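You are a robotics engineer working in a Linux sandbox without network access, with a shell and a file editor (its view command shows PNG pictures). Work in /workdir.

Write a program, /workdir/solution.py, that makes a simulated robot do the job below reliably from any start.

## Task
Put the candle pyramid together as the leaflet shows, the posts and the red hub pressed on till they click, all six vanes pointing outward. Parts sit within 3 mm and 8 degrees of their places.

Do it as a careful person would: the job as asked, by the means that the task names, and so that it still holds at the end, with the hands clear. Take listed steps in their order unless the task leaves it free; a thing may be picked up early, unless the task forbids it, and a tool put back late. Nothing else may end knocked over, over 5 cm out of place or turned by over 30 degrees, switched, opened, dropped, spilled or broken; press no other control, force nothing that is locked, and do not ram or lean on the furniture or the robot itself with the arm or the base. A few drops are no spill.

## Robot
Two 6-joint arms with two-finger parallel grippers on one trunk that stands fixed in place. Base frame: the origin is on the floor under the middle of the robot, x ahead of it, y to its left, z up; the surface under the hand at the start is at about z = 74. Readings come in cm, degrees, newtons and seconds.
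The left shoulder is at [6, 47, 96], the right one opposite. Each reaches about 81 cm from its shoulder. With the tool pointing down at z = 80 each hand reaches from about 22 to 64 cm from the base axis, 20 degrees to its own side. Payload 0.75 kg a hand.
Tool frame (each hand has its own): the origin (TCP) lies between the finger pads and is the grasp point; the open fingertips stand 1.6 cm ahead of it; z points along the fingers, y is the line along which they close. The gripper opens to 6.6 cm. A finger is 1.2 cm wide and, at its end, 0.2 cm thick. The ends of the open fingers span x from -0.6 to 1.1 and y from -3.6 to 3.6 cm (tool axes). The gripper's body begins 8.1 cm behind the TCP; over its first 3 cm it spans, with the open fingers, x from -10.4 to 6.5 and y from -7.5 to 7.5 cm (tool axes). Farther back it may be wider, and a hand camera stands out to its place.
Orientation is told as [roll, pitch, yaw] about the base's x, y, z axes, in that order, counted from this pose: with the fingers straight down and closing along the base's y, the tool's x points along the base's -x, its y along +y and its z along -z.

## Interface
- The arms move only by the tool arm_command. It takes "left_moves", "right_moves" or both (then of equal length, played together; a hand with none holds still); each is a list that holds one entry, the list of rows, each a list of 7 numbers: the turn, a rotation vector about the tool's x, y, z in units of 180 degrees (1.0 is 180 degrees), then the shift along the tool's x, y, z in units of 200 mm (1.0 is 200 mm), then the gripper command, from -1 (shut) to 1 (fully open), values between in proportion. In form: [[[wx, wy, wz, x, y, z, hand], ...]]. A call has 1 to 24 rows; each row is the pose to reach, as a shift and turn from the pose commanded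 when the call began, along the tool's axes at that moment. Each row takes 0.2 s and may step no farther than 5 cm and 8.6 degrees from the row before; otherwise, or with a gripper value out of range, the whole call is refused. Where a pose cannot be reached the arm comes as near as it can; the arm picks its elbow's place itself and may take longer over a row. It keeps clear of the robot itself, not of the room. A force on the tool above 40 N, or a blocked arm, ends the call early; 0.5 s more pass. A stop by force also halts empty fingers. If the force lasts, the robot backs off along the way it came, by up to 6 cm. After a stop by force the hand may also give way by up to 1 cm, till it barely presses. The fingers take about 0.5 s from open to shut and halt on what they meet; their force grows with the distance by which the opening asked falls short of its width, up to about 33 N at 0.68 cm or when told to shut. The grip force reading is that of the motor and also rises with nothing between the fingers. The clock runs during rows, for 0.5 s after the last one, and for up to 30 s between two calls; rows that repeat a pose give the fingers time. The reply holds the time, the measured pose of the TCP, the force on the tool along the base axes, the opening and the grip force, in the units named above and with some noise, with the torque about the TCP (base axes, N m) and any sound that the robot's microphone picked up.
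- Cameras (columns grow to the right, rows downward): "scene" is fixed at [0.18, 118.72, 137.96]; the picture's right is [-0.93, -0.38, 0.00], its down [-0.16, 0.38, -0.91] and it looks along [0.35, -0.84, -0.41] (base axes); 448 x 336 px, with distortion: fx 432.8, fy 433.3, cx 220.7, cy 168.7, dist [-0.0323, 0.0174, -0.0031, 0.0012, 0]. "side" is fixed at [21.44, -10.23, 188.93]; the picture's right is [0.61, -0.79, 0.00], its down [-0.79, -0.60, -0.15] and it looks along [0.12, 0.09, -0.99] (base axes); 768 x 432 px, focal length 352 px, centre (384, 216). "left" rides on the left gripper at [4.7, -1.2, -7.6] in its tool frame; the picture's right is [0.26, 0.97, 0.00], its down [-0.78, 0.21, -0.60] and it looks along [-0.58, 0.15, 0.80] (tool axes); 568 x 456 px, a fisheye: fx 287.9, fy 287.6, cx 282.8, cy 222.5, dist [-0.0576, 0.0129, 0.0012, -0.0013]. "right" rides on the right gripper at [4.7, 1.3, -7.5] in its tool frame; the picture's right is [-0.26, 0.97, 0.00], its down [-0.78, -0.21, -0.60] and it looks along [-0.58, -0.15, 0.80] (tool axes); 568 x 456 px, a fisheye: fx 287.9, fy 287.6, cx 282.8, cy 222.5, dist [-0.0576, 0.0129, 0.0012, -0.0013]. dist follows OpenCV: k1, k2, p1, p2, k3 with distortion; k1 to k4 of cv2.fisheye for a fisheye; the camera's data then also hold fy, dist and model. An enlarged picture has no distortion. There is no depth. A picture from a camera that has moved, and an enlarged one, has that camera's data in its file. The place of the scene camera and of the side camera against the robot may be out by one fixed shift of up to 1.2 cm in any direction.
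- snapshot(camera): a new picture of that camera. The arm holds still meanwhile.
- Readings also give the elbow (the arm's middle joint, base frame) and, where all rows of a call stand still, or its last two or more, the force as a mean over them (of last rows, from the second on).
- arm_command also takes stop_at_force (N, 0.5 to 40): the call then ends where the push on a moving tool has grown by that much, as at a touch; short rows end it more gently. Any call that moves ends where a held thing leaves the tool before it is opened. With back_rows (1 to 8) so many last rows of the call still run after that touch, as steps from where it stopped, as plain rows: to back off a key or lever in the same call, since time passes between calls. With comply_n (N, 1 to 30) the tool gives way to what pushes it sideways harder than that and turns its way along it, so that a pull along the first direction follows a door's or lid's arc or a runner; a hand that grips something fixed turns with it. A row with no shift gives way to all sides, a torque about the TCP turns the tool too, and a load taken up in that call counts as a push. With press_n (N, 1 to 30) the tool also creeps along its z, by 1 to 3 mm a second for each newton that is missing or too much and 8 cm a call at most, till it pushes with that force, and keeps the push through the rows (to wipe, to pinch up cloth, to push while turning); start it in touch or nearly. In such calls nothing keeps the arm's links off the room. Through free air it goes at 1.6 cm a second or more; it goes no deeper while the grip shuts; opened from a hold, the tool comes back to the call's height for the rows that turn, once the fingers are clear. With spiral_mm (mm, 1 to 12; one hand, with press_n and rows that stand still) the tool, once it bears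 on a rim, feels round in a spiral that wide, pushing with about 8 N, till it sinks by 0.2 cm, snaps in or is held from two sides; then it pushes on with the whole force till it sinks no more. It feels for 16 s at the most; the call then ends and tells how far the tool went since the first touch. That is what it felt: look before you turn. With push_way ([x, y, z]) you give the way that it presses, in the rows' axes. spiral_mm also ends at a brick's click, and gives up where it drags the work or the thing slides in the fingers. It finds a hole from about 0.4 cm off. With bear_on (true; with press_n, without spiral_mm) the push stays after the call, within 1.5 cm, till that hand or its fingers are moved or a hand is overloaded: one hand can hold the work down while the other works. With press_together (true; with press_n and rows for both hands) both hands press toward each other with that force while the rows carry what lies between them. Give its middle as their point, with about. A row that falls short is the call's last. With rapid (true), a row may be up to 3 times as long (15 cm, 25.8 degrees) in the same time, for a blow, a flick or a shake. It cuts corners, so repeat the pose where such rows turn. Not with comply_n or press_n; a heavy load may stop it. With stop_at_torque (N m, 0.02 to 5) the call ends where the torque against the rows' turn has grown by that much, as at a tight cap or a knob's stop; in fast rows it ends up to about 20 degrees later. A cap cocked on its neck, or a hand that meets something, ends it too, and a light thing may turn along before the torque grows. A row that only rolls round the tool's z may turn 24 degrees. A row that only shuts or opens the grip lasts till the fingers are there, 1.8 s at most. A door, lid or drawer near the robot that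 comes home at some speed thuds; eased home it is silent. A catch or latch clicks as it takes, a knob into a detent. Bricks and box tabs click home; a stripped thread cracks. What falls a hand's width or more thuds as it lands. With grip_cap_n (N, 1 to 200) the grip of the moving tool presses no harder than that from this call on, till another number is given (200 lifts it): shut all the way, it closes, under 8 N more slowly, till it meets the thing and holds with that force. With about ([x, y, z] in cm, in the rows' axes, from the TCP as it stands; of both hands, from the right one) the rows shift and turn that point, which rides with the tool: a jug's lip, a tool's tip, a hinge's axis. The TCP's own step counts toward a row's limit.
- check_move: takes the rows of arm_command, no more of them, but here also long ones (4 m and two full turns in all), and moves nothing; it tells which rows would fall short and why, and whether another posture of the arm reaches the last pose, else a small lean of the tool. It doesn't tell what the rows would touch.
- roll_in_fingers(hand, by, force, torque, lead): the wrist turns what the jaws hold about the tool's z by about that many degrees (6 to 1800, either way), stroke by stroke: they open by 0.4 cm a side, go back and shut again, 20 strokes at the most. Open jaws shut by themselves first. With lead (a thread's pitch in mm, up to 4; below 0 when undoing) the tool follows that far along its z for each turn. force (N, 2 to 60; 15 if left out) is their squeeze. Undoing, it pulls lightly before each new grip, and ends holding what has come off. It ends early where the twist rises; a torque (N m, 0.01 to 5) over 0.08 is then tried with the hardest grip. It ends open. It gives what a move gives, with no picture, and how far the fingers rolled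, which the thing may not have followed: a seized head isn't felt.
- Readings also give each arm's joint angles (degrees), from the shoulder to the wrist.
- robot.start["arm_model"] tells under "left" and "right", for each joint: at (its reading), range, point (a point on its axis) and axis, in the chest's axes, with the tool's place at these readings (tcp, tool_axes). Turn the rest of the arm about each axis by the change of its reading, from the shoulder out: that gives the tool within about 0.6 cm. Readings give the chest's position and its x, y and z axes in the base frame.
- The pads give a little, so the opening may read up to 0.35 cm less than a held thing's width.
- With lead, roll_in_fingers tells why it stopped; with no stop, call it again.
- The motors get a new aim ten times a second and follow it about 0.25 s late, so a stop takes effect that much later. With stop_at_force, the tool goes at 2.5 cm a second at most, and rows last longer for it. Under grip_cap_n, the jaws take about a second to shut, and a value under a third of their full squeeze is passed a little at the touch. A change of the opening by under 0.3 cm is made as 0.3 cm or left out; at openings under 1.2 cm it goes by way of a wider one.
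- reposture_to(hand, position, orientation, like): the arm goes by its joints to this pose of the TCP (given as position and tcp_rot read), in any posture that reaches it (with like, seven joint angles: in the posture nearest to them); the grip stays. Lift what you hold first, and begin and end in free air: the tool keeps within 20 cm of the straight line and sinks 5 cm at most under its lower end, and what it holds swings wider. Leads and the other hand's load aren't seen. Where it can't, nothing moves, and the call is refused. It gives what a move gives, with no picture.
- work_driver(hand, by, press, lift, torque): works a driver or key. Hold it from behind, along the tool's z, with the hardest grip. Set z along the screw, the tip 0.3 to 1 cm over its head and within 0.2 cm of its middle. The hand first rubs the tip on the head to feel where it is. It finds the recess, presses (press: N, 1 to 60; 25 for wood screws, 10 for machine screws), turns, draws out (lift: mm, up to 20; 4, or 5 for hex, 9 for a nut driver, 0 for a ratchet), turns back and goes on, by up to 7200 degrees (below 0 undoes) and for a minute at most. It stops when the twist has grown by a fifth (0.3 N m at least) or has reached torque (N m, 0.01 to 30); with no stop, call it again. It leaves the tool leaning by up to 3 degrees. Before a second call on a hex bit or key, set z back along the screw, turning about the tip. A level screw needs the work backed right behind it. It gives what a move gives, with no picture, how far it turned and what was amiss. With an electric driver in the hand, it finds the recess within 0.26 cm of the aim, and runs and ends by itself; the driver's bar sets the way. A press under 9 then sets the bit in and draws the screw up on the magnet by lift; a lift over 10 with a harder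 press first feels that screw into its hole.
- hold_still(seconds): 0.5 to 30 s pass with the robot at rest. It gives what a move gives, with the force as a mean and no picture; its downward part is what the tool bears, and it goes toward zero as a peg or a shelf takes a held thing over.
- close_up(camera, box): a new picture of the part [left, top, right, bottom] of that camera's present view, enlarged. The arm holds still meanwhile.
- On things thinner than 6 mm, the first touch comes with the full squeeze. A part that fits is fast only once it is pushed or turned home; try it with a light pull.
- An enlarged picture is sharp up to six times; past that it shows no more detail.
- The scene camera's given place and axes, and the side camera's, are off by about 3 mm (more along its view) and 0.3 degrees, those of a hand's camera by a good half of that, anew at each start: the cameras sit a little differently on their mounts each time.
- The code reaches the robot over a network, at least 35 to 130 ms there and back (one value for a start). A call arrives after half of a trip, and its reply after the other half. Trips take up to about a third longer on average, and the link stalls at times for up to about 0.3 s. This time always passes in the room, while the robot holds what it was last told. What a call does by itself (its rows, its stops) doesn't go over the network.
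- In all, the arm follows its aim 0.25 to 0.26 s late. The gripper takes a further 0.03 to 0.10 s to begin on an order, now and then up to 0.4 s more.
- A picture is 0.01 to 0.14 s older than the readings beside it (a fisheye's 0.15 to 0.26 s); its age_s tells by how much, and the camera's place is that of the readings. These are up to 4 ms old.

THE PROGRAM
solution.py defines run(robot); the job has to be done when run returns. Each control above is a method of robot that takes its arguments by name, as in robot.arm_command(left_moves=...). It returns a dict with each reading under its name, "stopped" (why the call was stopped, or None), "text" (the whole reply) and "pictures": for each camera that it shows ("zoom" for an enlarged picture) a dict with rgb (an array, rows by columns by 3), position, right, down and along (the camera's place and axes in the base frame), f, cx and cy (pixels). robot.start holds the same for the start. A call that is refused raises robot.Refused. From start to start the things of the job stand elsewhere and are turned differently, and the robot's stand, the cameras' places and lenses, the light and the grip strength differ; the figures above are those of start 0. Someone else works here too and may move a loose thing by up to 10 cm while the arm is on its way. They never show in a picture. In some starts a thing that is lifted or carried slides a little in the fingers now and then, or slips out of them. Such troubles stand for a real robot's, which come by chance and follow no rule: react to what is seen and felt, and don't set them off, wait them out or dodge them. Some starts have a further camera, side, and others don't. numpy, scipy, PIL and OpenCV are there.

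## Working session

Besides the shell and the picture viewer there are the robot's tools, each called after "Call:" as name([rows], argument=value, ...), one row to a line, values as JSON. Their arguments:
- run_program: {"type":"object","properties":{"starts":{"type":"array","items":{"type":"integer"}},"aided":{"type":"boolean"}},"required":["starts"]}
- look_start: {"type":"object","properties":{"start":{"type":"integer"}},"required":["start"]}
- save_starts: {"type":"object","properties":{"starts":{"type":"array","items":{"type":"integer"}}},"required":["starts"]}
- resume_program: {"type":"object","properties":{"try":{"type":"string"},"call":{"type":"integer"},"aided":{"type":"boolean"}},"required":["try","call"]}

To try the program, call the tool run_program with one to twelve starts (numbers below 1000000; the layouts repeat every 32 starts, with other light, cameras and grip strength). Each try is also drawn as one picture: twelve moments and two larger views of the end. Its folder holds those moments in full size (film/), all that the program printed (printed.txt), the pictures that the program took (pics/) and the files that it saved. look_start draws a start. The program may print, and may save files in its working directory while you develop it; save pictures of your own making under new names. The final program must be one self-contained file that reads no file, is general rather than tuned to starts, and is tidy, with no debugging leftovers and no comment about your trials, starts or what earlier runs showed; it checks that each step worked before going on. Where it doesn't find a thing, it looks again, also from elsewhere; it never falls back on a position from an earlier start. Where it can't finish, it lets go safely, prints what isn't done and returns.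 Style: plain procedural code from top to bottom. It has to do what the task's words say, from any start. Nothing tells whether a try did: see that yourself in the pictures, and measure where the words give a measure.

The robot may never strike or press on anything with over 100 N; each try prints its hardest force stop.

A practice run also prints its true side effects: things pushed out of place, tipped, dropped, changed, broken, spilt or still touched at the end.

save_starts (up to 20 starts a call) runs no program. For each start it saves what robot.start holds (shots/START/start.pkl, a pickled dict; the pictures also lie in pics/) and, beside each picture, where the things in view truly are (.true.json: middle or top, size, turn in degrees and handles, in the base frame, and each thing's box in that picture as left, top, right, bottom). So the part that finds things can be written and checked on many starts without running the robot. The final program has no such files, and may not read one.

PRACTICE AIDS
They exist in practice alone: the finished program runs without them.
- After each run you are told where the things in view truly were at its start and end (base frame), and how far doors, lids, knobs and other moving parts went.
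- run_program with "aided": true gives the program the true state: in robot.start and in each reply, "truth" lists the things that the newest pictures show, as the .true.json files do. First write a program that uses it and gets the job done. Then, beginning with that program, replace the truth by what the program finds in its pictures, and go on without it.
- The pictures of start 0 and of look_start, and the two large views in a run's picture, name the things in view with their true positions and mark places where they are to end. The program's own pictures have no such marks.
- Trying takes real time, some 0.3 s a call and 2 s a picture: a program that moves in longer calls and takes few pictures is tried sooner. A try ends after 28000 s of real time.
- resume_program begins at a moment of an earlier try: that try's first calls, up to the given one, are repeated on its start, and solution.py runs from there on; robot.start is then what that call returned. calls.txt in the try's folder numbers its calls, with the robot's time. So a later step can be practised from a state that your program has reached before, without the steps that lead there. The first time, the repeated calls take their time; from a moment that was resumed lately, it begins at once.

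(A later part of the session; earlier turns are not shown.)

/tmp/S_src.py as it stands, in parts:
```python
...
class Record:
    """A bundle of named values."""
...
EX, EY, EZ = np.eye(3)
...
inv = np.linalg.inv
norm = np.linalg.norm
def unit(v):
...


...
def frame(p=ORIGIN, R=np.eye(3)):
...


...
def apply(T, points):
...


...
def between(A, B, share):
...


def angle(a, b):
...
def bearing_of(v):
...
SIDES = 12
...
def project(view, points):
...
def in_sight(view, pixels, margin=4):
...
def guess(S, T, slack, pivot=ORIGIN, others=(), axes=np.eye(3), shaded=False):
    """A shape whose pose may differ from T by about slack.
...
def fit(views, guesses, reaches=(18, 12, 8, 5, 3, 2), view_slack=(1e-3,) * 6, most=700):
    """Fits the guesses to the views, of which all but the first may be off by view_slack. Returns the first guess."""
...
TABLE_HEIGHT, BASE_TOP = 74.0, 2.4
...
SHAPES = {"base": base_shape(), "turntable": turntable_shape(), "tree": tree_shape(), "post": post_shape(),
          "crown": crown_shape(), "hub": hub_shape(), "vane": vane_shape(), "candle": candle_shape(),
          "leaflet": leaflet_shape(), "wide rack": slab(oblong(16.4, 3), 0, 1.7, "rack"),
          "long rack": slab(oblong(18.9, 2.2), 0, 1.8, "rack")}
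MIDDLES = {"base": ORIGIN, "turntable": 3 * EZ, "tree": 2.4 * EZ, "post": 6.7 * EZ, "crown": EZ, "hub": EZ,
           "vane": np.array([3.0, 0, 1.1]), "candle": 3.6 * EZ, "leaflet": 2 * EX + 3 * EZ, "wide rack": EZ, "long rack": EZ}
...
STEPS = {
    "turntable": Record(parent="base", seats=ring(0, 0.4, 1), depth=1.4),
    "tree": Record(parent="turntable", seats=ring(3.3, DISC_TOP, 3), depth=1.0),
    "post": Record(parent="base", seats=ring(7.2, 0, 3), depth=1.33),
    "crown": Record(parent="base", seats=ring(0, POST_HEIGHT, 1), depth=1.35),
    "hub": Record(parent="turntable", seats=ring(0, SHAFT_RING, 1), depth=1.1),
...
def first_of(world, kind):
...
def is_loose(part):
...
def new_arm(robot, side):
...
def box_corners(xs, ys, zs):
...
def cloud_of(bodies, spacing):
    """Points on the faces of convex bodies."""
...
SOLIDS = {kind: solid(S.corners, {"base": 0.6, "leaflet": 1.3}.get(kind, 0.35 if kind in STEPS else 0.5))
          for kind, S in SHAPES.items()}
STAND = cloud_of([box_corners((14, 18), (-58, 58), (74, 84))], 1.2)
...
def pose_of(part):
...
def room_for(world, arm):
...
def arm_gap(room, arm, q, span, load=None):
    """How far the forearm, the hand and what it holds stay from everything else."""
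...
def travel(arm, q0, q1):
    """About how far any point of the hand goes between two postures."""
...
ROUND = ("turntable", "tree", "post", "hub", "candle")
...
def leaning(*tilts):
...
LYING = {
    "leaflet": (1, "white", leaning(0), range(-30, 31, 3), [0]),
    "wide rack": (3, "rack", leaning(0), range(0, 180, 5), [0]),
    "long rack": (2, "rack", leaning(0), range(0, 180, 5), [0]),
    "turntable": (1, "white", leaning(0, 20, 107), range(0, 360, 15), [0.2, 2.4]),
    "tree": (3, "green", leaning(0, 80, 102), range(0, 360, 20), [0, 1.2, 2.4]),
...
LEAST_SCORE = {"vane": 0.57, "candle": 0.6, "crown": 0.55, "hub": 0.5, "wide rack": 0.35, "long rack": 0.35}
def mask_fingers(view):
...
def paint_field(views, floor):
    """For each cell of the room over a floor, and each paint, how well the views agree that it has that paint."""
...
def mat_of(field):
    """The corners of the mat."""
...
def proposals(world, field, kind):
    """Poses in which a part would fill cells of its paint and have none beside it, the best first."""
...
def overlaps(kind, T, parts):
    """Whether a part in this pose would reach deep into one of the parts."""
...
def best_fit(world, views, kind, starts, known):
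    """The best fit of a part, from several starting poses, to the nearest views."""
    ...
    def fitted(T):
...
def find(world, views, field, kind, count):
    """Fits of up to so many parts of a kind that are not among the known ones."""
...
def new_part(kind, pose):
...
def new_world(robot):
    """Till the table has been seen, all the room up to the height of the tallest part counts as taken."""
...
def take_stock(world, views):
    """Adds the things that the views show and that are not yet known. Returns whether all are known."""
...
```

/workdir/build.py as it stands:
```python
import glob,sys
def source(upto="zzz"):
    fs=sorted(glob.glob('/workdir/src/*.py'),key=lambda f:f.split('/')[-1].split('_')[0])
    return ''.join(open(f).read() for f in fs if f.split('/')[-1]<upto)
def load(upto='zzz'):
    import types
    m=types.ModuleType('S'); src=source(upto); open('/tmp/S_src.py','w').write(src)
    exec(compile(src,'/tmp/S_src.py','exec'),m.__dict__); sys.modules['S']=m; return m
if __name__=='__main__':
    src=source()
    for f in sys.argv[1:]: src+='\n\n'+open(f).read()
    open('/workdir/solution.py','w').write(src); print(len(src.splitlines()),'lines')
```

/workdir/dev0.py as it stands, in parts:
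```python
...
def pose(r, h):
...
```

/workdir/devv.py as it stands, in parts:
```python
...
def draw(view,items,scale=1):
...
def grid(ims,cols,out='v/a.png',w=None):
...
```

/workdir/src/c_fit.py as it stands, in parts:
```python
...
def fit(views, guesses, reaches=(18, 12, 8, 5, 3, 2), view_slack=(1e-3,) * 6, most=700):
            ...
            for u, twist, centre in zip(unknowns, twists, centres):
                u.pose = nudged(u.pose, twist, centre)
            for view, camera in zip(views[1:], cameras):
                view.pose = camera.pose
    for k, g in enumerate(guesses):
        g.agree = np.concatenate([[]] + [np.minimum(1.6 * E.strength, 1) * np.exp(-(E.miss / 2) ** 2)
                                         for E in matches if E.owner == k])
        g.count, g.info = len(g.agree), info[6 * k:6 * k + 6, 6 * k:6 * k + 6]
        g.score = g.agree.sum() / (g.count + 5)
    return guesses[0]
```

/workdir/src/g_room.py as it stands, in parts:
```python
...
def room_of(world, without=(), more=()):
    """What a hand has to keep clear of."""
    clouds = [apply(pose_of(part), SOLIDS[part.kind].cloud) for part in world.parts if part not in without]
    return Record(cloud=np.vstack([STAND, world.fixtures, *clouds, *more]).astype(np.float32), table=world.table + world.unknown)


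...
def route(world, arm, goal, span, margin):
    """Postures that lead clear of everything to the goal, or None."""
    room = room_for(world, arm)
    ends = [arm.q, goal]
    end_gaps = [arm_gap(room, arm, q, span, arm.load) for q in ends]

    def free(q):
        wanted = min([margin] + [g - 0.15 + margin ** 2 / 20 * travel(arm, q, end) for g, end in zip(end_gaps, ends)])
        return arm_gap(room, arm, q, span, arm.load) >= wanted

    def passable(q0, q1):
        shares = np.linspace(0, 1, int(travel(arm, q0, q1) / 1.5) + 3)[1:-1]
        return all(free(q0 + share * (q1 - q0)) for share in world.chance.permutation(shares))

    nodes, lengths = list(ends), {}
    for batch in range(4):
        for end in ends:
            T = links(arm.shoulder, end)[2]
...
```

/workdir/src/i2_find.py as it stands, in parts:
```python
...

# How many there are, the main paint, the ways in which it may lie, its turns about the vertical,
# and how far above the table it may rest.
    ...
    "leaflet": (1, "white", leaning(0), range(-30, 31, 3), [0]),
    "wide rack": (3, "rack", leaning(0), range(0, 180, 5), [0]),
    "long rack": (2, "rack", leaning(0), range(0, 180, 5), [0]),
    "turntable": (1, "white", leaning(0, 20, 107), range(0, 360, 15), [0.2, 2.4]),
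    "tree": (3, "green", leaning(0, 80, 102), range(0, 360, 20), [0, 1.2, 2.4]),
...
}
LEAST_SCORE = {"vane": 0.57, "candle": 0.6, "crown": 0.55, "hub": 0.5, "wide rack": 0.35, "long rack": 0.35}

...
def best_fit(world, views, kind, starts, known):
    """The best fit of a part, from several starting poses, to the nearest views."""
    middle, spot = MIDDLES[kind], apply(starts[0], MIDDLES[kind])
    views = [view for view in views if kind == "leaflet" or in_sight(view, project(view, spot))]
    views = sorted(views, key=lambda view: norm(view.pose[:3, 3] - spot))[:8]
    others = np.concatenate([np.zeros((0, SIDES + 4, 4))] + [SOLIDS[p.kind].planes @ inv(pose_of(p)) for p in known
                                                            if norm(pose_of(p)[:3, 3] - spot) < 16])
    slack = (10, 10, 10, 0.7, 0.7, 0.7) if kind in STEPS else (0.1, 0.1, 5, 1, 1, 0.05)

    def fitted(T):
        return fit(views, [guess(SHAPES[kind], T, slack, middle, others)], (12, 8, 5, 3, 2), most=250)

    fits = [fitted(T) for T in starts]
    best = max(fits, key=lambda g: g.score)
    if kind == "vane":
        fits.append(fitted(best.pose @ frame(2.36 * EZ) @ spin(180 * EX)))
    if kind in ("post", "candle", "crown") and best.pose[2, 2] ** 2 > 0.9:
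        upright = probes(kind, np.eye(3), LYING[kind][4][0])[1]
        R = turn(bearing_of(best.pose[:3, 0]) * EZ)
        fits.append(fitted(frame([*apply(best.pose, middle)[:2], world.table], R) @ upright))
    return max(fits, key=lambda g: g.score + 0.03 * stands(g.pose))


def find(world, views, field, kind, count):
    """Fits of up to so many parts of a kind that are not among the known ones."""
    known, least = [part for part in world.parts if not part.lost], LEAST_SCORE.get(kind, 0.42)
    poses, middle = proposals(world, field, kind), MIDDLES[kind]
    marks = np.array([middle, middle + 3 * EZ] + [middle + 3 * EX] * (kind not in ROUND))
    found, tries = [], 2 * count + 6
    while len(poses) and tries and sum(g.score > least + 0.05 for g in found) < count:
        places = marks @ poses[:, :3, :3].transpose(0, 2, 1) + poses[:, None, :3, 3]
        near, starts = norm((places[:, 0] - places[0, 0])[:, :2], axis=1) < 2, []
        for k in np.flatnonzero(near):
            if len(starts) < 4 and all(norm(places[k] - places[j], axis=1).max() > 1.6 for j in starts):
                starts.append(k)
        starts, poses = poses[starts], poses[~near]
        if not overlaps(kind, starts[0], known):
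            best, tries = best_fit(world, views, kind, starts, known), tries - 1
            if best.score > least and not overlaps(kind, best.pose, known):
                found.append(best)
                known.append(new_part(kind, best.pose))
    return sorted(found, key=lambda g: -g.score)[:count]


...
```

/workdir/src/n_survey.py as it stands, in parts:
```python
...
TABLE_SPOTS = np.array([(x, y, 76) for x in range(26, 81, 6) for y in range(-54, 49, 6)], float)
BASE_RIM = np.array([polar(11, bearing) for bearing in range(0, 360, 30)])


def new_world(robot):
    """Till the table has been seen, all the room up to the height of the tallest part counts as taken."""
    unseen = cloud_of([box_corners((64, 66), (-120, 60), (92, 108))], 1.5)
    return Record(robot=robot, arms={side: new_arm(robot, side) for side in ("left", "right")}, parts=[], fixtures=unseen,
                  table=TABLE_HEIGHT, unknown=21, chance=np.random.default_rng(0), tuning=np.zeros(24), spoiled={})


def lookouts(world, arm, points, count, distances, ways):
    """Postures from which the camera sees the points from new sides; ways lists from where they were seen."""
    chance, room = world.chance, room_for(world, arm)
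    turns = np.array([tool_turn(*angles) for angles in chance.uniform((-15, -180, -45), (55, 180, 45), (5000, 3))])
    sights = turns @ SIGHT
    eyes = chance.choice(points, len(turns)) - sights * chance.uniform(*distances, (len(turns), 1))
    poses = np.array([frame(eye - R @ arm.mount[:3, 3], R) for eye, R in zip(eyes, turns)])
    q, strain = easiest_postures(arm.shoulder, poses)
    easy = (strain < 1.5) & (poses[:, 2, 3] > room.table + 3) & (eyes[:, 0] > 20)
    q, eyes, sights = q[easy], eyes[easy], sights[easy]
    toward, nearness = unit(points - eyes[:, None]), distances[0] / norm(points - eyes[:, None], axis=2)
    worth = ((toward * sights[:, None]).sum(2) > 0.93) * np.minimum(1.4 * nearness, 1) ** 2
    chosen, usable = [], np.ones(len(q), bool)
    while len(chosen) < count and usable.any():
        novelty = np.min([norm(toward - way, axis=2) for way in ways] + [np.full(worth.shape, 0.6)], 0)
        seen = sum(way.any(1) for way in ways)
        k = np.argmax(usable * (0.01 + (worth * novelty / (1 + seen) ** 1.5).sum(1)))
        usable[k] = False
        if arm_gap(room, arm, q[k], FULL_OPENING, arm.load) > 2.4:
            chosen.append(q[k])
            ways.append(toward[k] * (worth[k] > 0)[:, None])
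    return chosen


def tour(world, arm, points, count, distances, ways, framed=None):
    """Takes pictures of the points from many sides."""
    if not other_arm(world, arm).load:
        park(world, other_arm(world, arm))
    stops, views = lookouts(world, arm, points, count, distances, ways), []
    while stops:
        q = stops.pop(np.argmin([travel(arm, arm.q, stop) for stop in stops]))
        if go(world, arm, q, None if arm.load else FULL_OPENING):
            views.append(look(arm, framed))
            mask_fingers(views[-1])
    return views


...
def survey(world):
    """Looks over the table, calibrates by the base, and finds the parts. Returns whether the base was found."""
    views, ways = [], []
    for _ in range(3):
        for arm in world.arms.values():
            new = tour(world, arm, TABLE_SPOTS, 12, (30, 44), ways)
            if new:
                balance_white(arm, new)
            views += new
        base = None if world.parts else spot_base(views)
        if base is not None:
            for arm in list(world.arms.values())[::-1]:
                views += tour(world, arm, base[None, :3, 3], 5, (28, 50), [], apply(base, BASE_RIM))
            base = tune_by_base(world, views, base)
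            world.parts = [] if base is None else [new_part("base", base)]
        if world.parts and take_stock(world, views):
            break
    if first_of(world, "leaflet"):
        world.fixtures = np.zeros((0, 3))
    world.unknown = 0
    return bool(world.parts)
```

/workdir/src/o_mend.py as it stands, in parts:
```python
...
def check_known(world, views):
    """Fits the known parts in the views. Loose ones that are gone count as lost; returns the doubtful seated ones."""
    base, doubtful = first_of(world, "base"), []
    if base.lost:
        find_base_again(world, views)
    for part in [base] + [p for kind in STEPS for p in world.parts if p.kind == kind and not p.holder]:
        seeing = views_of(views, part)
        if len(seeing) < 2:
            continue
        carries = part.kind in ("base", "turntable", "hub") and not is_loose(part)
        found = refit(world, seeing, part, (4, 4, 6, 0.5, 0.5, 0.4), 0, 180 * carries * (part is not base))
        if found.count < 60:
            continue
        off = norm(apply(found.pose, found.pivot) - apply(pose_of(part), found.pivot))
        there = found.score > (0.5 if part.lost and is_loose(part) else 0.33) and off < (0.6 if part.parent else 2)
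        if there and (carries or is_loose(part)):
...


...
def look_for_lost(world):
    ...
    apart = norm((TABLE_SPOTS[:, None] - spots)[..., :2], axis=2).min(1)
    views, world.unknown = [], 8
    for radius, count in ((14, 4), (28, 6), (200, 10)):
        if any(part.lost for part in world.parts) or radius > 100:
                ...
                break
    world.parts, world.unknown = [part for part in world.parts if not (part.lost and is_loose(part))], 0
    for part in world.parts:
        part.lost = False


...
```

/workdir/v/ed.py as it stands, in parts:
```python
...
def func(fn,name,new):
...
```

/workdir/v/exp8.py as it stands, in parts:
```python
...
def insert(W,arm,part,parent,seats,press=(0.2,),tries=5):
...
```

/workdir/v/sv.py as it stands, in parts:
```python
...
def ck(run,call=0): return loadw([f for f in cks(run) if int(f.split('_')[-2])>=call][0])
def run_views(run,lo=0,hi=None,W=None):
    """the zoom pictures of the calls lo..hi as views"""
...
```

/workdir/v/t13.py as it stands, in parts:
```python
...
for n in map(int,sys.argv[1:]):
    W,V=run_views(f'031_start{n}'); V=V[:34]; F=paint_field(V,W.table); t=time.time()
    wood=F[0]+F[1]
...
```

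View /workdir/v/a.png

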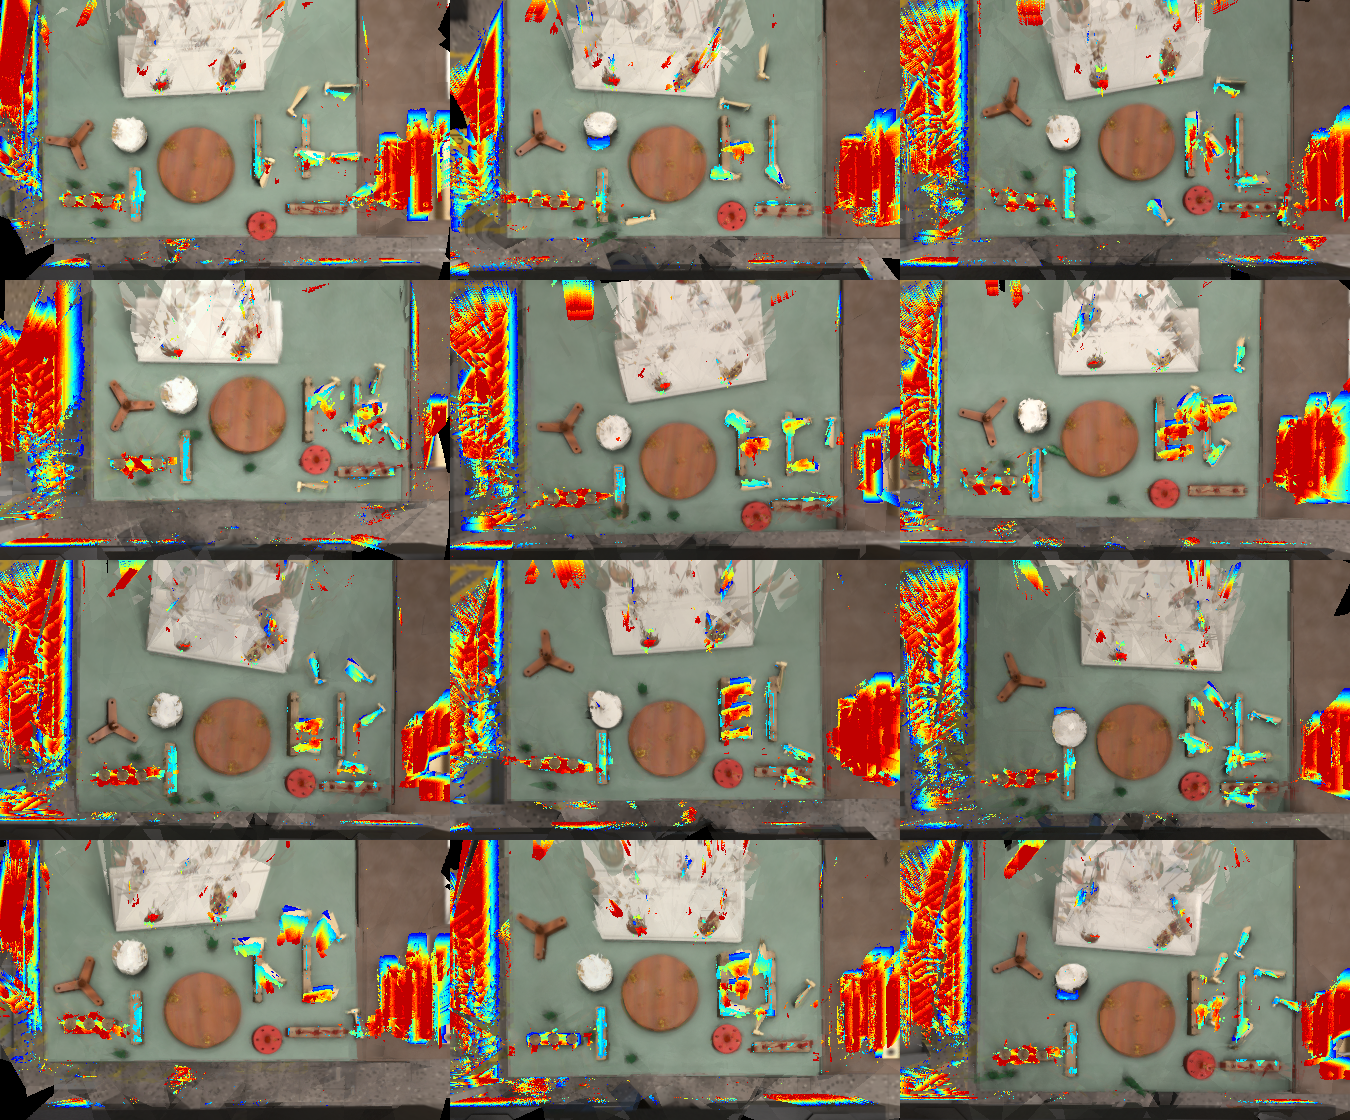

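```bash
cd /workdir; cat > v/t14.py <<'E'
# candidates (true and false) for the finder's score
from sv import *
out=[]
for n in range(12):
    W,V=run_views(f'031_start{n}'); V=V[:34]
    if n==3:
        a,b=[p for p in W.parts if p.kind=='post']; W.parts.append(new_part('post',between(a.pose,b.pose,0.5)))
    rng=np.random.default_rng(n)
    for sub in range(2):
        if sub:
            spot=[np.array([45,20,76]),np.array([48,-32,76])][n%2]
            vs=[v for v in V if in_sight(v,project(v,spot),60)]; vs=[vs[k] for k in rng.permutation(len(vs))[:4]]
        else: vs=V
        F=paint_field(vs,W.table); idx=[V.index(v) for v in vs]
        for kind in STEPS:
            known=W.parts; poses=proposals(W,F,kind); middle=MIDDLES[kind]; tries=5
            marks=np.array([middle, middle + 3 * EZ] + [middle + 3 * EX] * (kind not in ROUND))
            while len(poses) and tries:
                places = marks @ poses[:, :3, :3].transpose(0, 2, 1) + poses[:, None, :3, 3]
                near=norm((places[:, 0] - places[0, 0])[:, :2], axis=1) < 2; T=poses[0]; poses=poses[~near]
                if not overlaps(kind,T,known):
                    g=best_fit(W,vs,kind,[T],known); tries-=1
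                    if not overlaps(kind,g.pose,known) and g.score>0.25: out.append((n,idx,kind,g.pose,False,g.score,-1))
            for k,p in enumerate(W.parts):
                if p.kind==kind and sum(in_sight(v,project(v,apply(p.pose,middle))) for v in vs)>=3:
                    g=best_fit(W,vs,kind,[p.pose],[q for q in known if q is not p]); out.append((n,idx,kind,g.pose,True,g.score,k))
    print(n,len(out),flush=True)
pickle.dump(out,open('/workdir/v/cands.pkl','wb'))
for kind in STEPS:
  for few in (0,1):
    print(kind,few,'true',np.sort([c[5] for c in out if c[2]==kind and c[4] and (len(c[1])<9)==few])[:8],'false',np.sort([c[5] for c in out if c[2]==kind and not c[4] and (len(c[1])<9)==few])[::-1][:8])
E
time ./py v/t14.py
```

```text
0 30
1 69
2 100
3 132
4 167
5 211
6 249
7 286
8 325
9 367
10 402
11 435
turntable 0 true [0.52 0.53 0.6  0.62 0.62 0.63 0.64 0.64] false []
turntable 1 true [0.59 0.62 0.64 0.65 0.65 0.65] false []
tree 0 true [0.53 0.55 0.57 0.57 0.58 0.59 0.6  0.61] false [0.32]
tree 1 true [0.5  0.63 0.66 0.67 0.67 0.67 0.67 0.67] false [0.72 0.68 0.68 0.66 0.66 0.63 0.48 0.44]
post 0 true [0.45 0.46 0.49 0.49 0.5  0.5  0.5  0.51] false [0.32 0.3  0.27 0.27 0.26 0.26]
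post 1 true [0.45 0.5  0.53 0.55 0.55 0.56 0.57 0.59] false [0.4  0.39 0.39 0.37 0.33 0.3  0.28 0.28]
crown 0 true [0.73 0.73 0.75 0.76 0.79 0.81 0.81 0.82] false []
crown 1 true [0.69 0.74 0.81 0.84 0.84 0.86] false [0.43 0.42 0.36 0.29 0.29 0.25 0.25]
hub 0 true [0.71 0.72 0.74 0.74 0.74 0.75 0.75 0.76] false []
hub 1 true [0.61 0.73] false [0.44 0.33 0.28 0.27]
vane 0 true [0.6  0.64 0.64 0.65 0.66 0.67 0.71 0.71] false [0.46 0.43 0.42 0.4  0.32 0.32 0.3  0.29]
vane 1 true [0.65 0.66 0.66 0.69 0.72 0.73 0.73 0.74] false [0.86 0.77 0.72 0.72 0.6  0.58 0.48 0.43]
candle 0 true [0.67 0.73 0.73 0.73 0.73 0.73 0.75 0.75] false [0.51 0.5  0.44 0.4  0.39 0.37 0.36 0.35]
candle 1 true [0.74 0.77 0.83 0.83 0.85 0.86 0.87 0.87] false [0.88 0.84 0.81 0.7  0.69 0.59 0.52 0.52]
real	3m52.849s
user	3m54.725s
sys	0m5.354s
```

```bash
cd /workdir; cat > v/t15.py <<'E'
from sv import *
C=pickle.load(open('/workdir/v/cands.pkl','rb')); res=[]
for n in range(12):
    W,V=run_views(f'031_start{n}'); V=V[:34]
    if n==3:
        a,b=[p for p in W.parts if p.kind=='post']; W.parts.append(new_part('post',between(a.pose,b.pose,0.5)))
    for _,idx,kind,T,true,score,k in [c for c in C if c[0]==n]:
        known=[p for j,p in enumerate(W.parts) if j!=k]; middle=MIDDLES[kind]; spot=apply(T,middle)
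        views=[V[i] for i in idx if in_sight(V[i],project(V[i],spot))]; views=sorted(views,key=lambda v:norm(v.pose[:3,3]-spot))[:8]
        others=np.concatenate([np.zeros((0,SIDES+4,4))]+[SOLIDS[p.kind].planes@inv(pose_of(p)) for p in known if norm(pose_of(p)[:3,3]-spot)<16])
        fs=[fit([v],[guess(SHAPES[kind],T,(0.5,0.5,0.5,0.12,0.12,0.12),middle,others)],(5,3,2),most=250) for v in views]
        res.append(Record(n=n,few=len(idx)<9,kind=kind,true=true,old=score,s=np.array([f.score for f in fs]),c=np.array([f.count for f in fs]),ways=np.array([unit(v.pose[:3,3]-spot) for v in views]),T=T).__dict__)
pickle.dump(res,open('/workdir/v/cands2.pkl','wb'))
E
./py v/t15.py; cat > v/t16.py <<'E'
from devv import *
R=[Record(**r) for r in pickle.load(open('/workdir/v/cands2.pkl','rb'))]
def mean(r):
    ok=r.c>15
    return r.s[ok].mean() if ok.sum()>=3 else 0
for kind in STEPS:
  for few in (0,1):
    print(kind,few,'true',np.sort([mean(r) for r in R if r.kind==kind and r.true and r.few==few])[:8],'false',np.sort([mean(r) for r in R if r.kind==kind and not r.true and r.few==few])[::-1][:8])
for r in R:
    if not r.true and (r.old>0.55 or mean(r)>0.5): print(r.n,r.kind,round(r.old,2),r.s,r.c,r.T[:3,3],round(max(angle(a,b) for a in r.ways for b in r.ways)))
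E
./py v/t16.py
```

```text
turntable 0 true [0.57 0.63 0.63 0.63 0.64 0.66 0.67 0.67] false []
turntable 1 true [0.63 0.63 0.63 0.65 0.65 0.7 ] false []
tree 0 true [0.58 0.61 0.61 0.63 0.63 0.63 0.63 0.64] false [0.32]
tree 1 true [0.6  0.61 0.63 0.66 0.66 0.67 0.68 0.68] false [0 0 0 0 0 0 0 0]
post 0 true [0.48 0.5  0.51 0.51 0.51 0.53 0.53 0.53] false [0.31 0.28 0.27 0.26 0.25 0.21]
post 1 true [0.41 0.5  0.52 0.54 0.58 0.58 0.59 0.59] false [0.27 0.25 0.   0.   0.   0.   0.   0.  ]
crown 0 true [0.76 0.78 0.79 0.81 0.82 0.83 0.83 0.85] false []
crown 1 true [0.74 0.76 0.84 0.84 0.84 0.87] false [0.33 0.33 0.28 0.   0.   0.   0.  ]
hub 0 true [0.75 0.75 0.76 0.77 0.77 0.78 0.78 0.79] false []
hub 1 true [0.64 0.73] false [0 0 0 0]
vane 0 true [0.62 0.63 0.64 0.66 0.67 0.68 0.7  0.74] false [0.46 0.44 0.42 0.38 0.38 0.32 0.31 0.31]
vane 1 true [0.65 0.66 0.68 0.7  0.7  0.72 0.73 0.75] false [0.37 0.34 0.31 0.31 0.3  0.3  0.29 0.28]
candle 0 true [0.7  0.71 0.72 0.74 0.75 0.76 0.76 0.76] false [0.46 0.44 0.43 0.39 0.38 0.38 0.37 0.36]
candle 1 true [0.7  0.75 0.78 0.79 0.8  0.82 0.83 0.83] false [0.56 0.56 0.55 0.47 0.39 0.25 0.   0.  ]
1 tree 0.66 [0.68] [19] [29.34 23.47 75.35] 0
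1 vane 0.6 [0.59] [44] [34.98 36.18 80.76] 0
1 vane 0.58 [0.57] [138] [36.62 20.11 75.16] 0
1 candle 0.88 [0.86] [35] [ 28.45 -28.1   74.24] 0
1 candle 0.81 [0.81] [25] [ 33.88 -36.89  76.51] 0
2 vane 0.72 [0.71] [226] [ 30.19 -19.26  76.93] 0
3 candle 0.69 [0.79 0.48] [71 46] [ 37.85 -47.14  74.76] 80
4 vane 0.77 [0.77] [205] [ 45.8  -23.38  78.07] 0
4 vane 0.86 [0.86] [52] [ 48.12 -24.89  73.68] 0
5 tree 0.68 [0.66] [19] [30.19 -0.79 75.21] 0
5 tree 0.63 [0.54] [13] [30.6  -2.85 75.13] 0
5 vane 0.72 [0.73 0.71] [23 87] [ 53.22 -14.8   74.84] 51
6 candle 0.59 [0.52 0.6  0.57] [78 88 80] [ 32.44 -21.38  77.2 ] 25
7 candle 0.7 [0.83 0.53] [27 37] [ 33.54 -40.55  72.96] 119
8 tree 0.68 [0.7] [13] [26.48 -2.77 75.35] 0
8 tree 0.66 [0.66] [114] [28.85 -4.99 77.09] 0
8 tree 0.72 [0.72] [31] [24.72 -1.04 75.09] 0
9 candle 0.52 [0.17 0.47 0.7  0.86] [68 43 45 33] [ 38.44 -31.15  76.53] 129
9 candle 0.52 [0.22 0.74 0.72] [62 24 35] [ 38.55 -25.75  75.8 ] 132
11 candle 0.84 [0.83] [45] [ 28.32 -46.24  74.54] 0
```

```bash
cd /workdir; tar czf /tmp/bak/src_0400.tgz src v/*.py; cat > /tmp/e.py <<'E'
import sys; sys.path.insert(0,'/workdir/v')
from ed import *
sub('c_fit','''        g.score = g.agree.sum() / (g.count + 5)
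''','''        g.score, g.views = g.agree.sum() / (g.count + 5), sum(E.owner == k and len(E.points) > 15 for E in matches)
''')
sub('i2_find','''LEAST_SCORE = {"vane": 0.57, "candle": 0.6, "crown": 0.55, "hub": 0.5, "wide rack": 0.35, "long rack": 0.35}''',
'''LEAST_SCORE = {"leaflet": 0.42, "wide rack": 0.35, "long rack": 0.35, "turntable": 0.42, "tree": 0.42, "post": 0.38,
               "crown": 0.55, "hub": 0.5, "vane": 0.54, "candle": 0.61}''')
sub('i2_find','LEAST_SCORE.get(kind, 0.42)','LEAST_SCORE[kind]')
sub('i2_find','''        for k in np.flatnonzero(near):
''','''        for k in [0, *np.flatnonzero(near & (poses[:, 2, 2] > 0.995))[:1], *np.flatnonzero(near)]:
''')
sub('i2_find','if best.score > least and not overlaps(kind, best.pose, known):','if best.score > least and best.views > 2 and not overlaps(kind, best.pose, known):')
E
cat v/ed.py; python3 /tmp/e.py
cat > v/t17.py <<'E'
from sv import *
ims=[]
for n in map(int,sys.argv[1:]):
    O,V=run_views(f'031_start{n}'); V=V[:34]; W=ck(f'031_start{n}'); W.parts=W.parts[:1]; t=time.time()
    ok=take_stock(W,V); txt=''
    for p in O.parts[1:]:
        m=MIDDLES[p.kind]; d=min([norm(apply(q.pose,m)-apply(p.pose,m))+(angle(q.pose[:3,2],p.pose[:3,2])/20) for q in W.parts if q.kind==p.kind]+[99])
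        if d>0.5: txt+=' %s%s d=%.1f'%(p.kind,p.pose[:2,3].round(),d)
    print(n,ok,len(W.parts),txt,'%.0fs'%(time.time()-t),flush=True)
E
./py v/t17.py 0 1 2 3 4 5 & ./py v/t17.py 6 7 8 9 10 11; wait
```

```text
def sub(fn,old,new,n=1):
    p='/workdir/'+(fn if '/' in fn else 'src/'+fn+'.py'); s=open(p).read()
    assert s.count(old)>=1,(fn,old[:70]); assert n==0 or s.count(old)==n,(fn,s.count(old),old[:70])
    open(p,'w').write(s.replace(old,new))
def func(fn,name,new):
    import re
    p='/workdir/'+(fn if '/' in fn else 'src/'+fn+'.py'); s=open(p).read()
    m=re.search(r'^def %s\(.*?(?=\n\n\n|\n*\Z)'%name,s,re.S|re.M); assert m,name
    s=s[:m.start()]+new.strip('\n')+s[m.end():] if new.strip() else s[:m.start()-3]+s[m.end():]
    open(p,'w').write(s)
6 True 25  19s
0 True 25  19s
1 True 25  15s
7 True 25  24s
2 True 25  17s
8 True 25  16s
3 True 25  16s
9 True 25  17s
4 True 25  20s
10 True 24  29s
5 True 25  20s
11 True 25  19s
```

```bash
cd /workdir; grep -n "best.views\|LEAST_SCORE" src/*.py; cat > v/t18.py <<'E'
from sv import *
W,V=run_views('031_start10'); V=V[:34]; print([(p.kind,p.pose[:3,3].round(1)) for p in W.parts if 'rack' in p.kind])
for n in range(12):
    W,V=run_views(f'031_start{n}'); V=V[:34]; txt=''
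    for p in [p for p in W.parts if 'rack' in p.kind]:
        known=[q for q in W.parts if q is not p]
        fs=[best_fit(W,V,p.kind,[p.pose@frame(s*EX)],known) for s in (-3,-1.5,0,1.5,3)]; k=np.argmax([f.score for f in fs])
        txt+=' | %s %.2f->%.2f (%.1f %.1f)'%(p.kind[:4],fs[2].score,fs[k].score,*(inv(p.pose)@fs[k].pose)[:2,3])
    print(n,txt,flush=True)
E
./py v/t18.py
```

```text
src/i2_find.py:30:LEAST_SCORE = {"leaflet": 0.42, "wide rack": 0.35, "long rack": 0.35, "turntable": 0.42, "tree": 0.42, "post": 0.38,
src/i2_find.py:153:    known, least = [part for part in world.parts if not part.lost], LEAST_SCORE[kind]
src/i2_find.py:166:            if best.score > least and best.views > 2 and not overlaps(kind, best.pose, known):
[('wide rack', array([37.9, 17.7, 73.8])), ('wide rack', array([ 34.1, -36.2,  73.9])), ('wide rack', array([ 54. , -32.8,  73.9])), ('long rack', array([ 52.4, -18.7,  73.9]))]
0  | wide 0.70->0.70 (0.1 0.0) | wide 0.67->0.67 (0.0 0.0) | wide 0.61->0.61 (0.0 -0.0) | long 0.67->0.67 (-0.0 -0.0) | long 0.72->0.72 (-0.0 -0.0)
1  | wide 0.64->0.66 (0.0 0.0) | wide 0.66->0.66 (0.0 0.0) | wide 0.60->0.60 (0.0 -0.0) | long 0.75->0.75 (0.0 0.0) | long 0.64->0.72 (-2.9 0.0)
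2  | wide 0.76->0.76 (0.0 0.0) | wide 0.70->0.70 (-0.0 0.0) | wide 0.67->0.67 (0.3 0.0) | long 0.76->0.76 (0.0 -0.0) | long 0.74->0.74 (0.0 -0.0)
3  | wide 0.67->0.67 (0.0 0.0) | wide 0.74->0.74 (0.0 -0.0) | wide 0.55->0.55 (-0.0 -0.0) | long 0.67->0.67 (0.0 0.0) | long 0.79->0.79 (-0.0 -0.0)
4  | wide 0.71->0.71 (-0.0 0.0) | wide 0.60->0.60 (0.0 -0.0) | wide 0.54->0.54 (-0.0 -0.0) | long 0.83->0.83 (-0.0 -0.0) | long 0.76->0.76 (-0.0 -0.0)
5  | wide 0.78->0.78 (0.0 0.0) | wide 0.62->0.62 (0.0 -0.0) | wide 0.57->0.57 (0.0 -0.0) | long 0.75->0.75 (0.0 -0.0) | long 0.64->0.64 (-0.0 -0.0)
6  | wide 0.70->0.75 (0.0 0.0) | wide 0.77->0.77 (0.0 -0.0) | wide 0.68->0.68 (0.0 0.0) | long 0.78->0.78 (0.0 0.0) | long 0.74->0.74 (-0.0 0.0)
7  | wide 0.68->0.71 (0.3 -0.0) | wide 0.78->0.78 (-0.0 0.0) | wide 0.66->0.66 (-0.0 0.0) | long 0.75->0.75 (-0.0 -0.0) | long 0.60->0.60 (-0.0 -0.0)
8  | wide 0.67->0.67 (-0.2 -0.0) | wide 0.60->0.60 (0.1 -0.0) | wide 0.50->0.50 (-0.0 0.0) | long 0.78->0.78 (0.0 0.0) | long 0.70->0.70 (-0.0 0.0)
9  | wide 0.69->0.70 (0.4 -0.0) | wide 0.70->0.70 (0.0 0.1) | wide 0.65->0.65 (-0.0 -0.0) | long 0.79->0.79 (0.0 0.0) | long 0.67->0.67 (-0.0 -0.0)
10  | wide 0.59->0.59 (-0.0 -0.0) | wide 0.55->0.55 (-0.0 0.0) | wide 0.48->0.48 (-0.0 0.0) | long 0.61->0.61 (0.0 -0.0)
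11  | wide 0.66->0.67 (-0.0 -0.0) | wide 0.64->0.64 (-0.0 0.0) | wide 0.58->0.58 (0.0 0.0) | long 0.81->0.81 (-0.0 -0.0) | long 0.67->0.67 (-0.0 -0.0)
```

```bash
cd /workdir; cat > v/t18.py <<'E'
from sv import *
ims=[]
for n in range(12):
    W=ck(f'031_start{n}'); t=first_of(W,'turntable'); r=[p for p in W.parts if p.kind=='wide rack' and abs(p.pose[0,0])>0.9]
    print(n,t.pose[:3,3],t.pose[:3,2],[ (t.pose-p.pose)[:2,3] for p in r], first_of(W,'base').pose[:2,3]-t.pose[:2,3])
    if n in (1,7,11,8):
        W,V=run_views(f'031_start{n}'); spot=t.pose[:3,3]
        vs=sorted([v for v in V if in_sight(v,project(v,spot),70)],key=lambda v:unit(v.pose[:3,3]-spot)[2])[:3]
        for v in vs:
            im=draw(v,[]); u,w=project(v,spot).astype(int); ims.append(im[max(w-90,0):w+90,max(u-90,0):u+90])
grid(ims,6,w=230)
E
./py v/t18.py
```

```text
0 [54.79 23.43 75.66] [-0. -0.  1.] [array([17.26,  1.11])] [ -8.53 -19.13]
1 [57.28 17.76 75.41] [0.36 0.01 0.93] [array([20.01,  0.38])] [-10.69 -19.79]
2 [55.21 13.57 75.69] [-0.  0.  1.] [array([17.21,  1.08])] [ -2.35 -21.5 ]
3 [60.08  8.34 75.76] [-0.01 -0.01  1.  ] [array([17.29,  1.01])] [ -5.03 -19.53]
4 [49.58 13.43 75.61] [-0.  0.  1.] [array([17.19,  1.19])] [ -8.01 -18.87]
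5 [54.73 23.01 75.69] [-0.  0.  1.] [array([17.22,  0.87])] [ -6.66 -19.78]
6 [50.15 12.82 75.78] [ 0. -0.  1.] [array([17.22,  0.82])] [ -7.4  -19.28]
7 [50.86 16.06 75.29] [-0.33 -0.02  0.94] [array([13.82, -1.36])] [ -8.49 -17.99]
8 [44.88 11.81 75.35] [ 0.01 -0.03  1.  ] [array([12.35, -0.64])] [ -3.47 -18.85]
9 [59.81 23.21 75.88] [-0.01 -0.    1.  ] [array([17.23,  0.99])] [-15.04 -20.73]
10 [55.17 18.88 75.6 ] [0. 0. 1.] [array([17.23,  1.13]), array([ 1.17, 51.66])] [ -5.49 -18.75]
11 [53.78 11.39 75.22] [0.35 0.08 0.94] [array([20.64, -0.38])] [-11.57 -19.21]
```

View /workdir/v/a.png

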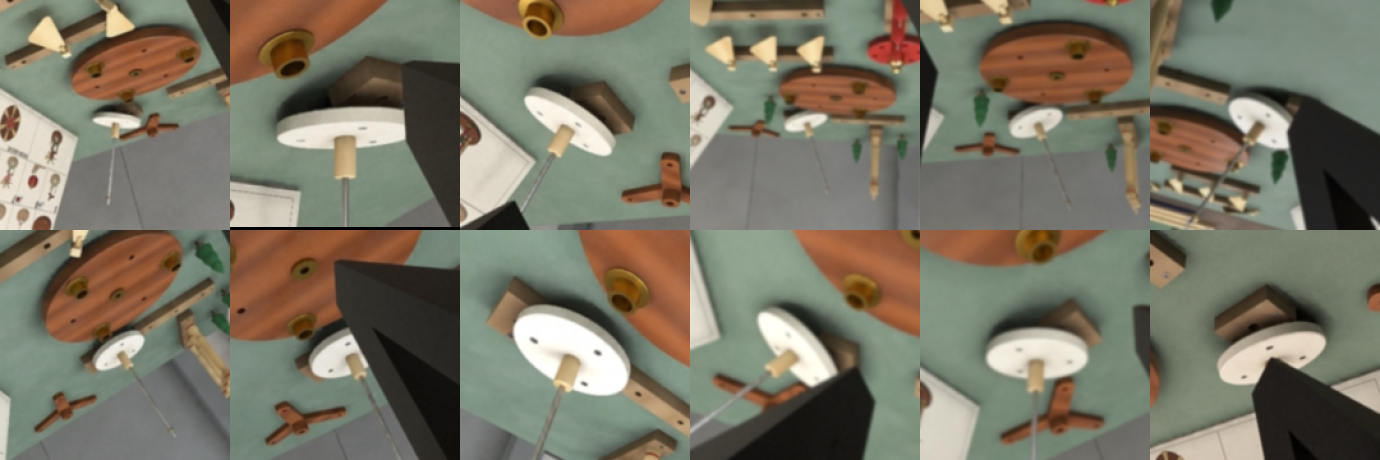

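```bash
cd /workdir; cat > /tmp/e.py <<'E'
import sys; sys.path.insert(0,'/workdir/v')
from ed import *
sub('i2_find','''    "wide rack": (3, "rack", leaning(0), range(0, 180, 5), [0]),
    "long rack": (2, "rack", leaning(0), range(0, 180, 5), [0]),
''','''    "wide rack": (5, "rack", leaning(0), range(0, 180, 5), [0]),
    "long rack": (5, "rack", leaning(0), range(0, 180, 5), [0]),
''')
sub('i2_find','''    if kind in ("post", "candle", "crown") and''','''    if kind.endswith("rack"):
        fits += [fitted(best.pose @ frame(shift * EX)) for shift in (-3, -1.5, 1.5, 3)]
    if kind in ("post", "candle", "crown") and''')
sub('i2_find','# How many there are, the','# How many to look for, the')
func('n_survey','take_stock','''
def note_fixtures(world, views, field):
    """Finds the mat, the leaflet and the racks. The bench to the right of the mat holds someone else's things."""
    world.mat = mat_of(field)
    found = [(g.score, kind, g.pose) for kind in LYING if kind not in STEPS for g in find(world, views, field, kind, LYING[kind][0])]
    for _, kind, pose in sorted(found, key=lambda entry: -entry[0]):
        if not overlaps(kind, pose, world.parts):
            world.parts.append(new_part(kind, pose))
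    front, right = world.mat[0]
    bench = np.array([(x, right - beyond, world.table + z) for x in (front, 85)
                      for beyond, z in ((5.8, 0), (5.8, 3), (8.3, 8), (30, 8), (30, 0))])
    world.fixtures = np.vstack([cloud_of([bench], 0.8)] + [FAR_WALL] * (first_of(world, "leaflet") is None))


def take_stock(world, views):
    """Adds the things that the views show and that are not yet known. Returns whether all are known."""
    field = paint_field(views, world.table)
    if len(world.parts) == 1:
        note_fixtures(world, views, field)
    for kind in STEPS:
        lost = [part for part in world.parts if part.kind == kind and part.lost and is_loose(part)]
        for found in find(world, views, field, kind, missing(world, kind)) if missing(world, kind) else []:
            if lost:
                lost.sort(key=lambda part: norm(part.pose[:3, 3] - found.pose[:3, 3]))
                part = lost.pop(0)
                part.pose, part.lost = found.pose, False
            else:
                world.parts.append(new_part(kind, found.pose))
    return not any(missing(world, kind) for kind in STEPS)
''')
sub('n_survey','''def new_world(robot):
    """Till the table has been seen, all the room up to the height of the tallest part counts as taken."""
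    unseen = cloud_of([box_corners((64, 66), (-120, 60), (92, 108))], 1.5)
    return Record(robot=robot, arms={side: new_arm(robot, side) for side in ("left", "right")}, parts=[], fixtures=unseen,
                  table=TABLE_HEIGHT, unknown=21, chance=np.random.default_rng(0), tuning=np.zeros(24), spoiled={})
''','''def new_world(robot):
    return Record(robot=robot, arms={side: new_arm(robot, side) for side in ("left", "right")}, parts=[], fixtures=FAR_WALL,
                  table=TABLE_HEIGHT, unknown=0, chance=np.random.default_rng(0), tuning=np.zeros(24), spoiled={})


def missing(world, kind):
    """How many parts of the kind are unknown or lost."""
    return len(STEPS[kind].seats) - sum(part.kind == kind and not (part.lost and is_loose(part)) for part in world.parts)
''')
sub('n_survey','''BASE_RIM = ''','''# Till the leaflet is found, it may stand anywhere behind this.
FAR_WALL = cloud_of([box_corners((64, 66), (-120, 60), (92, 108))], 1.5)
BASE_RIM = ''')
sub('n_survey','''    """Takes pictures of the points from many sides."""
''','''    """Takes pictures of the points from many sides, keeping above the height that a missing part may have."""
    world.unknown = max([np.ptp(SOLIDS[kind].corners, axis=0).max() + 1.5 for kind in STEPS if missing(world, kind)], default=0)
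''')
sub('n_survey','''            mask_fingers(views[-1])
    return views''','''            mask_fingers(views[-1])
    world.unknown = 0
    return views''')
sub('n_survey','''    if first_of(world, "leaflet"):
        world.fixtures = np.zeros((0, 3))
    world.unknown = 0
''','')
sub('o_mend','    views, world.unknown = [], 8\n','    views = []\n')
sub('o_mend','    world.parts, world.unknown = [part for part in world.parts if not (part.lost and is_loose(part))], 0\n','    world.parts = [part for part in world.parts if not (part.lost and is_loose(part))]\n')
sub('o_mend','(0.5 if part.lost and is_loose(part) else 0.33)','(LEAST_SCORE[part.kind] if part.lost and is_loose(part) else 0.33)')
E
python3 /tmp/e.py; python3 v/names.py; ./py v/t17.py 0 1 2 3 4 5 & ./py v/t17.py 6 7 8 9 10 11; wait; ./py - <<'E'
from devv import *
print({k:round(np.ptp(SOLIDS[k].corners,axis=0).max()+1.5,1) for k in STEPS})
E
```

```text
undefined patch restore 2482
unused {'on_level', 'MEETING_SPOTS', 'run'}
0 True 25  35s
6 True 25  41s
1 True 25  long rack[ 55. -19.] d=2.9 35s
7 True 25  47s
2 True 25  39s
8 True 25  39s
3 True 25  39s
9 True 25  36s
4 True 25  40s
10 True 26  wide rack[ 54. -33.] d=20.2 45s
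5 True 25  42s
11 True 25  35s
{'turntable': np.float64(21.2), 'tree': np.float64(8.3), 'post': np.float64(17.6), 'crown': np.float64(16.6), 'hub': np.float64(10.1), 'vane': np.float64(10.4), 'candle': np.float64(8.8)}
```

```bash
cd /workdir; cat > /tmp/e.py <<'E'
import sys; sys.path.insert(0,'/workdir/v')
from ed import *
sub('g_room',', table=world.table + world.unknown)',', table=world.table)')
sub('g_room','''    room = room_for(world, arm)
    ends = [arm.q, goal]
    end_gaps = [arm_gap(room, arm, q, span, arm.load) for q in ends]

    def free(q):
        wanted = min([margin] + [g - 0.15 + margin ** 2 / 20 * travel(arm, q, end) for g, end in zip(end_gaps, ends)])
        return arm_gap(room, arm, q, span, arm.load) >= wanted
''','''    rooms = [room_for(world, arm)] + [Record(cloud=STAND, table=world.table + world.unknown)] * int(world.unknown > 0)
    ends = [arm.q, goal]
    end_gaps = np.array([[arm_gap(room, arm, q, span, arm.load) for q in ends] for room in rooms])

    def free(q):
        wanted = (end_gaps - 0.15 + [margin ** 2 / 20 * travel(arm, q, end) for end in ends]).min(1)
        return all(arm_gap(room, arm, q, span, arm.load) >= min(least, margin) for room, least in zip(rooms, wanted))
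''')
sub('n_survey','''    chance, room = world.chance, room_for(world, arm)
''','''    chance, room = world.chance, room_for(world, arm)
    room.table += world.unknown
''')
E
python3 /tmp/e.py; cat > v/t18.py <<'E'
from sv import *
for n in (10,3,8):
    O,V=run_views(f'031_start{n}'); V=V[:34]; W=ck(f'031_start{n}'); W.parts=W.parts[:1]; F=paint_field(V,W.table)
    for kind in ('wide rack','long rack'):
        print(n,kind,[(round(g.score,2),g.pose[:2,3].round(),round(bearing_of(g.pose[:3,0]))) for g in find(W,V,F,kind,5)])
E
./py v/t18.py
```

```text
10 wide rack [(np.float64(0.5), array([38., 18.]), -180), (np.float64(0.46), array([ 34., -36.]), 91), (np.float64(0.42), array([83., 47.]), -180), (np.float64(0.41), array([ 51., -33.]), 1), (np.float64(0.4), array([36., 32.]), 90)]
10 long rack [(np.float64(0.7), array([ 53., -33.]), -179), (np.float64(0.53), array([ 52., -19.]), 0), (np.float64(0.48), array([37., 18.]), -180), (np.float64(0.38), array([84., 47.]), 0), (np.float64(0.37), array([ 34., -37.]), 89)]
3 wide rack [(np.float64(0.6), array([ 39., -46.]), 90), (np.float64(0.6), array([43.,  7.]), 0), (np.float64(0.5), array([41., 22.]), 90)]
3 long rack [(np.float64(0.66), array([ 57., -29.]), 180), (np.float64(0.64), array([ 57., -44.]), 0), (np.float64(0.48), array([ 39., -48.]), 90), (np.float64(0.42), array([41.,  7.]), 0), (np.float64(0.37), array([41., 23.]), 90)]
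8 wide rack [(np.float64(0.59), array([ 28., -42.]), 90), (np.float64(0.49), array([33., 13.]), 0), (np.float64(0.41), array([30., 27.]), 90), (np.float64(0.38), array([ 48., -39.]), 0)]
8 long rack [(np.float64(0.77), array([ 46., -39.]), -180), (np.float64(0.61), array([ 46., -24.]), 0), (np.float64(0.4), array([ 28., -43.]), 90), (np.float64(0.39), array([30., 28.]), 90), (np.float64(0.38), array([31., 12.]), 0)]
```

```bash
cd /workdir; cat > /tmp/e.py <<'E'
import sys; sys.path.insert(0,'/workdir/v')
from ed import *
sub('i2_find','"long rack": (5,','"long rack": (2,')
sub('i2_find','''    if kind.endswith("rack"):
        fits += [fitted(best.pose @ frame(shift * EX)) for shift in (-3, -1.5, 1.5, 3)]
''','')
func('n_survey','note_fixtures','''
def note_fixtures(world, views, field):
    """Finds the mat, the leaflet and the racks. The bench to the right of the mat holds someone else's things."""
    world.mat = mat_of(field)
    for kind in ("leaflet", *RACKS):
        world.parts += [new_part(kind, found.pose) for found in find(world, views, field, kind, LYING[kind][0])]
    front, right = world.mat[0]
    bench = np.array([(x, right - beyond, world.table + z) for x in (front, 85)
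                      for beyond, z in ((5.8, 0), (5.8, 3), (8.3, 8), (30, 8), (30, 0))])
    world.fixtures = np.vstack([cloud_of([bench], 0.8)] + [FAR_WALL] * (first_of(world, "leaflet") is None))


def refit_racks(world, views):
    """Once it is known what lies on a rack, its size and its ends show better."""
    for rack in [part for part in world.parts if part.kind in RACKS]:
        starts, known = [rack.pose @ frame(shift * EX) for shift in (-3, -1.5, 0, 1.5, 3)], [p for p in world.parts if p is not rack]
        fits = {kind: best_fit(world, views, kind, starts, known) for kind in RACKS}
        rack.kind = max(fits, key=lambda kind: fits[kind].score)
        rack.pose = fits[rack.kind].pose
''')
sub('n_survey','''    return bool(world.parts)''','''    refit_racks(world, views)
    return bool(world.parts)''')
sub('i2_find','LEAST_SCORE = {','RACKS = ("wide rack", "long rack")\nLEAST_SCORE = {')
E
python3 /tmp/e.py; sed -i 's/ok=take_stock(W,V); txt=/ok=take_stock(W,V); refit_racks(W,V); txt=/; s/print(n,ok,len(W.parts),txt,/print(n,ok,len(W.parts),"".join(p.kind[0] for p in W.parts if p.kind in RACKS),txt,/' v/t17.py;  ./py v/t17.py 0 1 2 3 4 5 & ./py v/t17.py 6 7 8 9 10 11; wait
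```

```text
0 True 25 wwwll  31s
6 True 25 wwwll  37s
1 True 25 wwwll  long rack[ 55. -19.] d=2.9 29s
7 True 25 wwwll  41s
2 True 25 wwwll  35s
8 True 26 wwwlll  36s
3 True 25 wwwll  32s
9 True 25 wwwll  31s
4 True 25 wwwll  31s
10 True 26 wwlwwl  wide rack[ 54. -33.] d=20.2 36s
5 True 25 wwwll  30s
11 True 25 wwwll  29s
```

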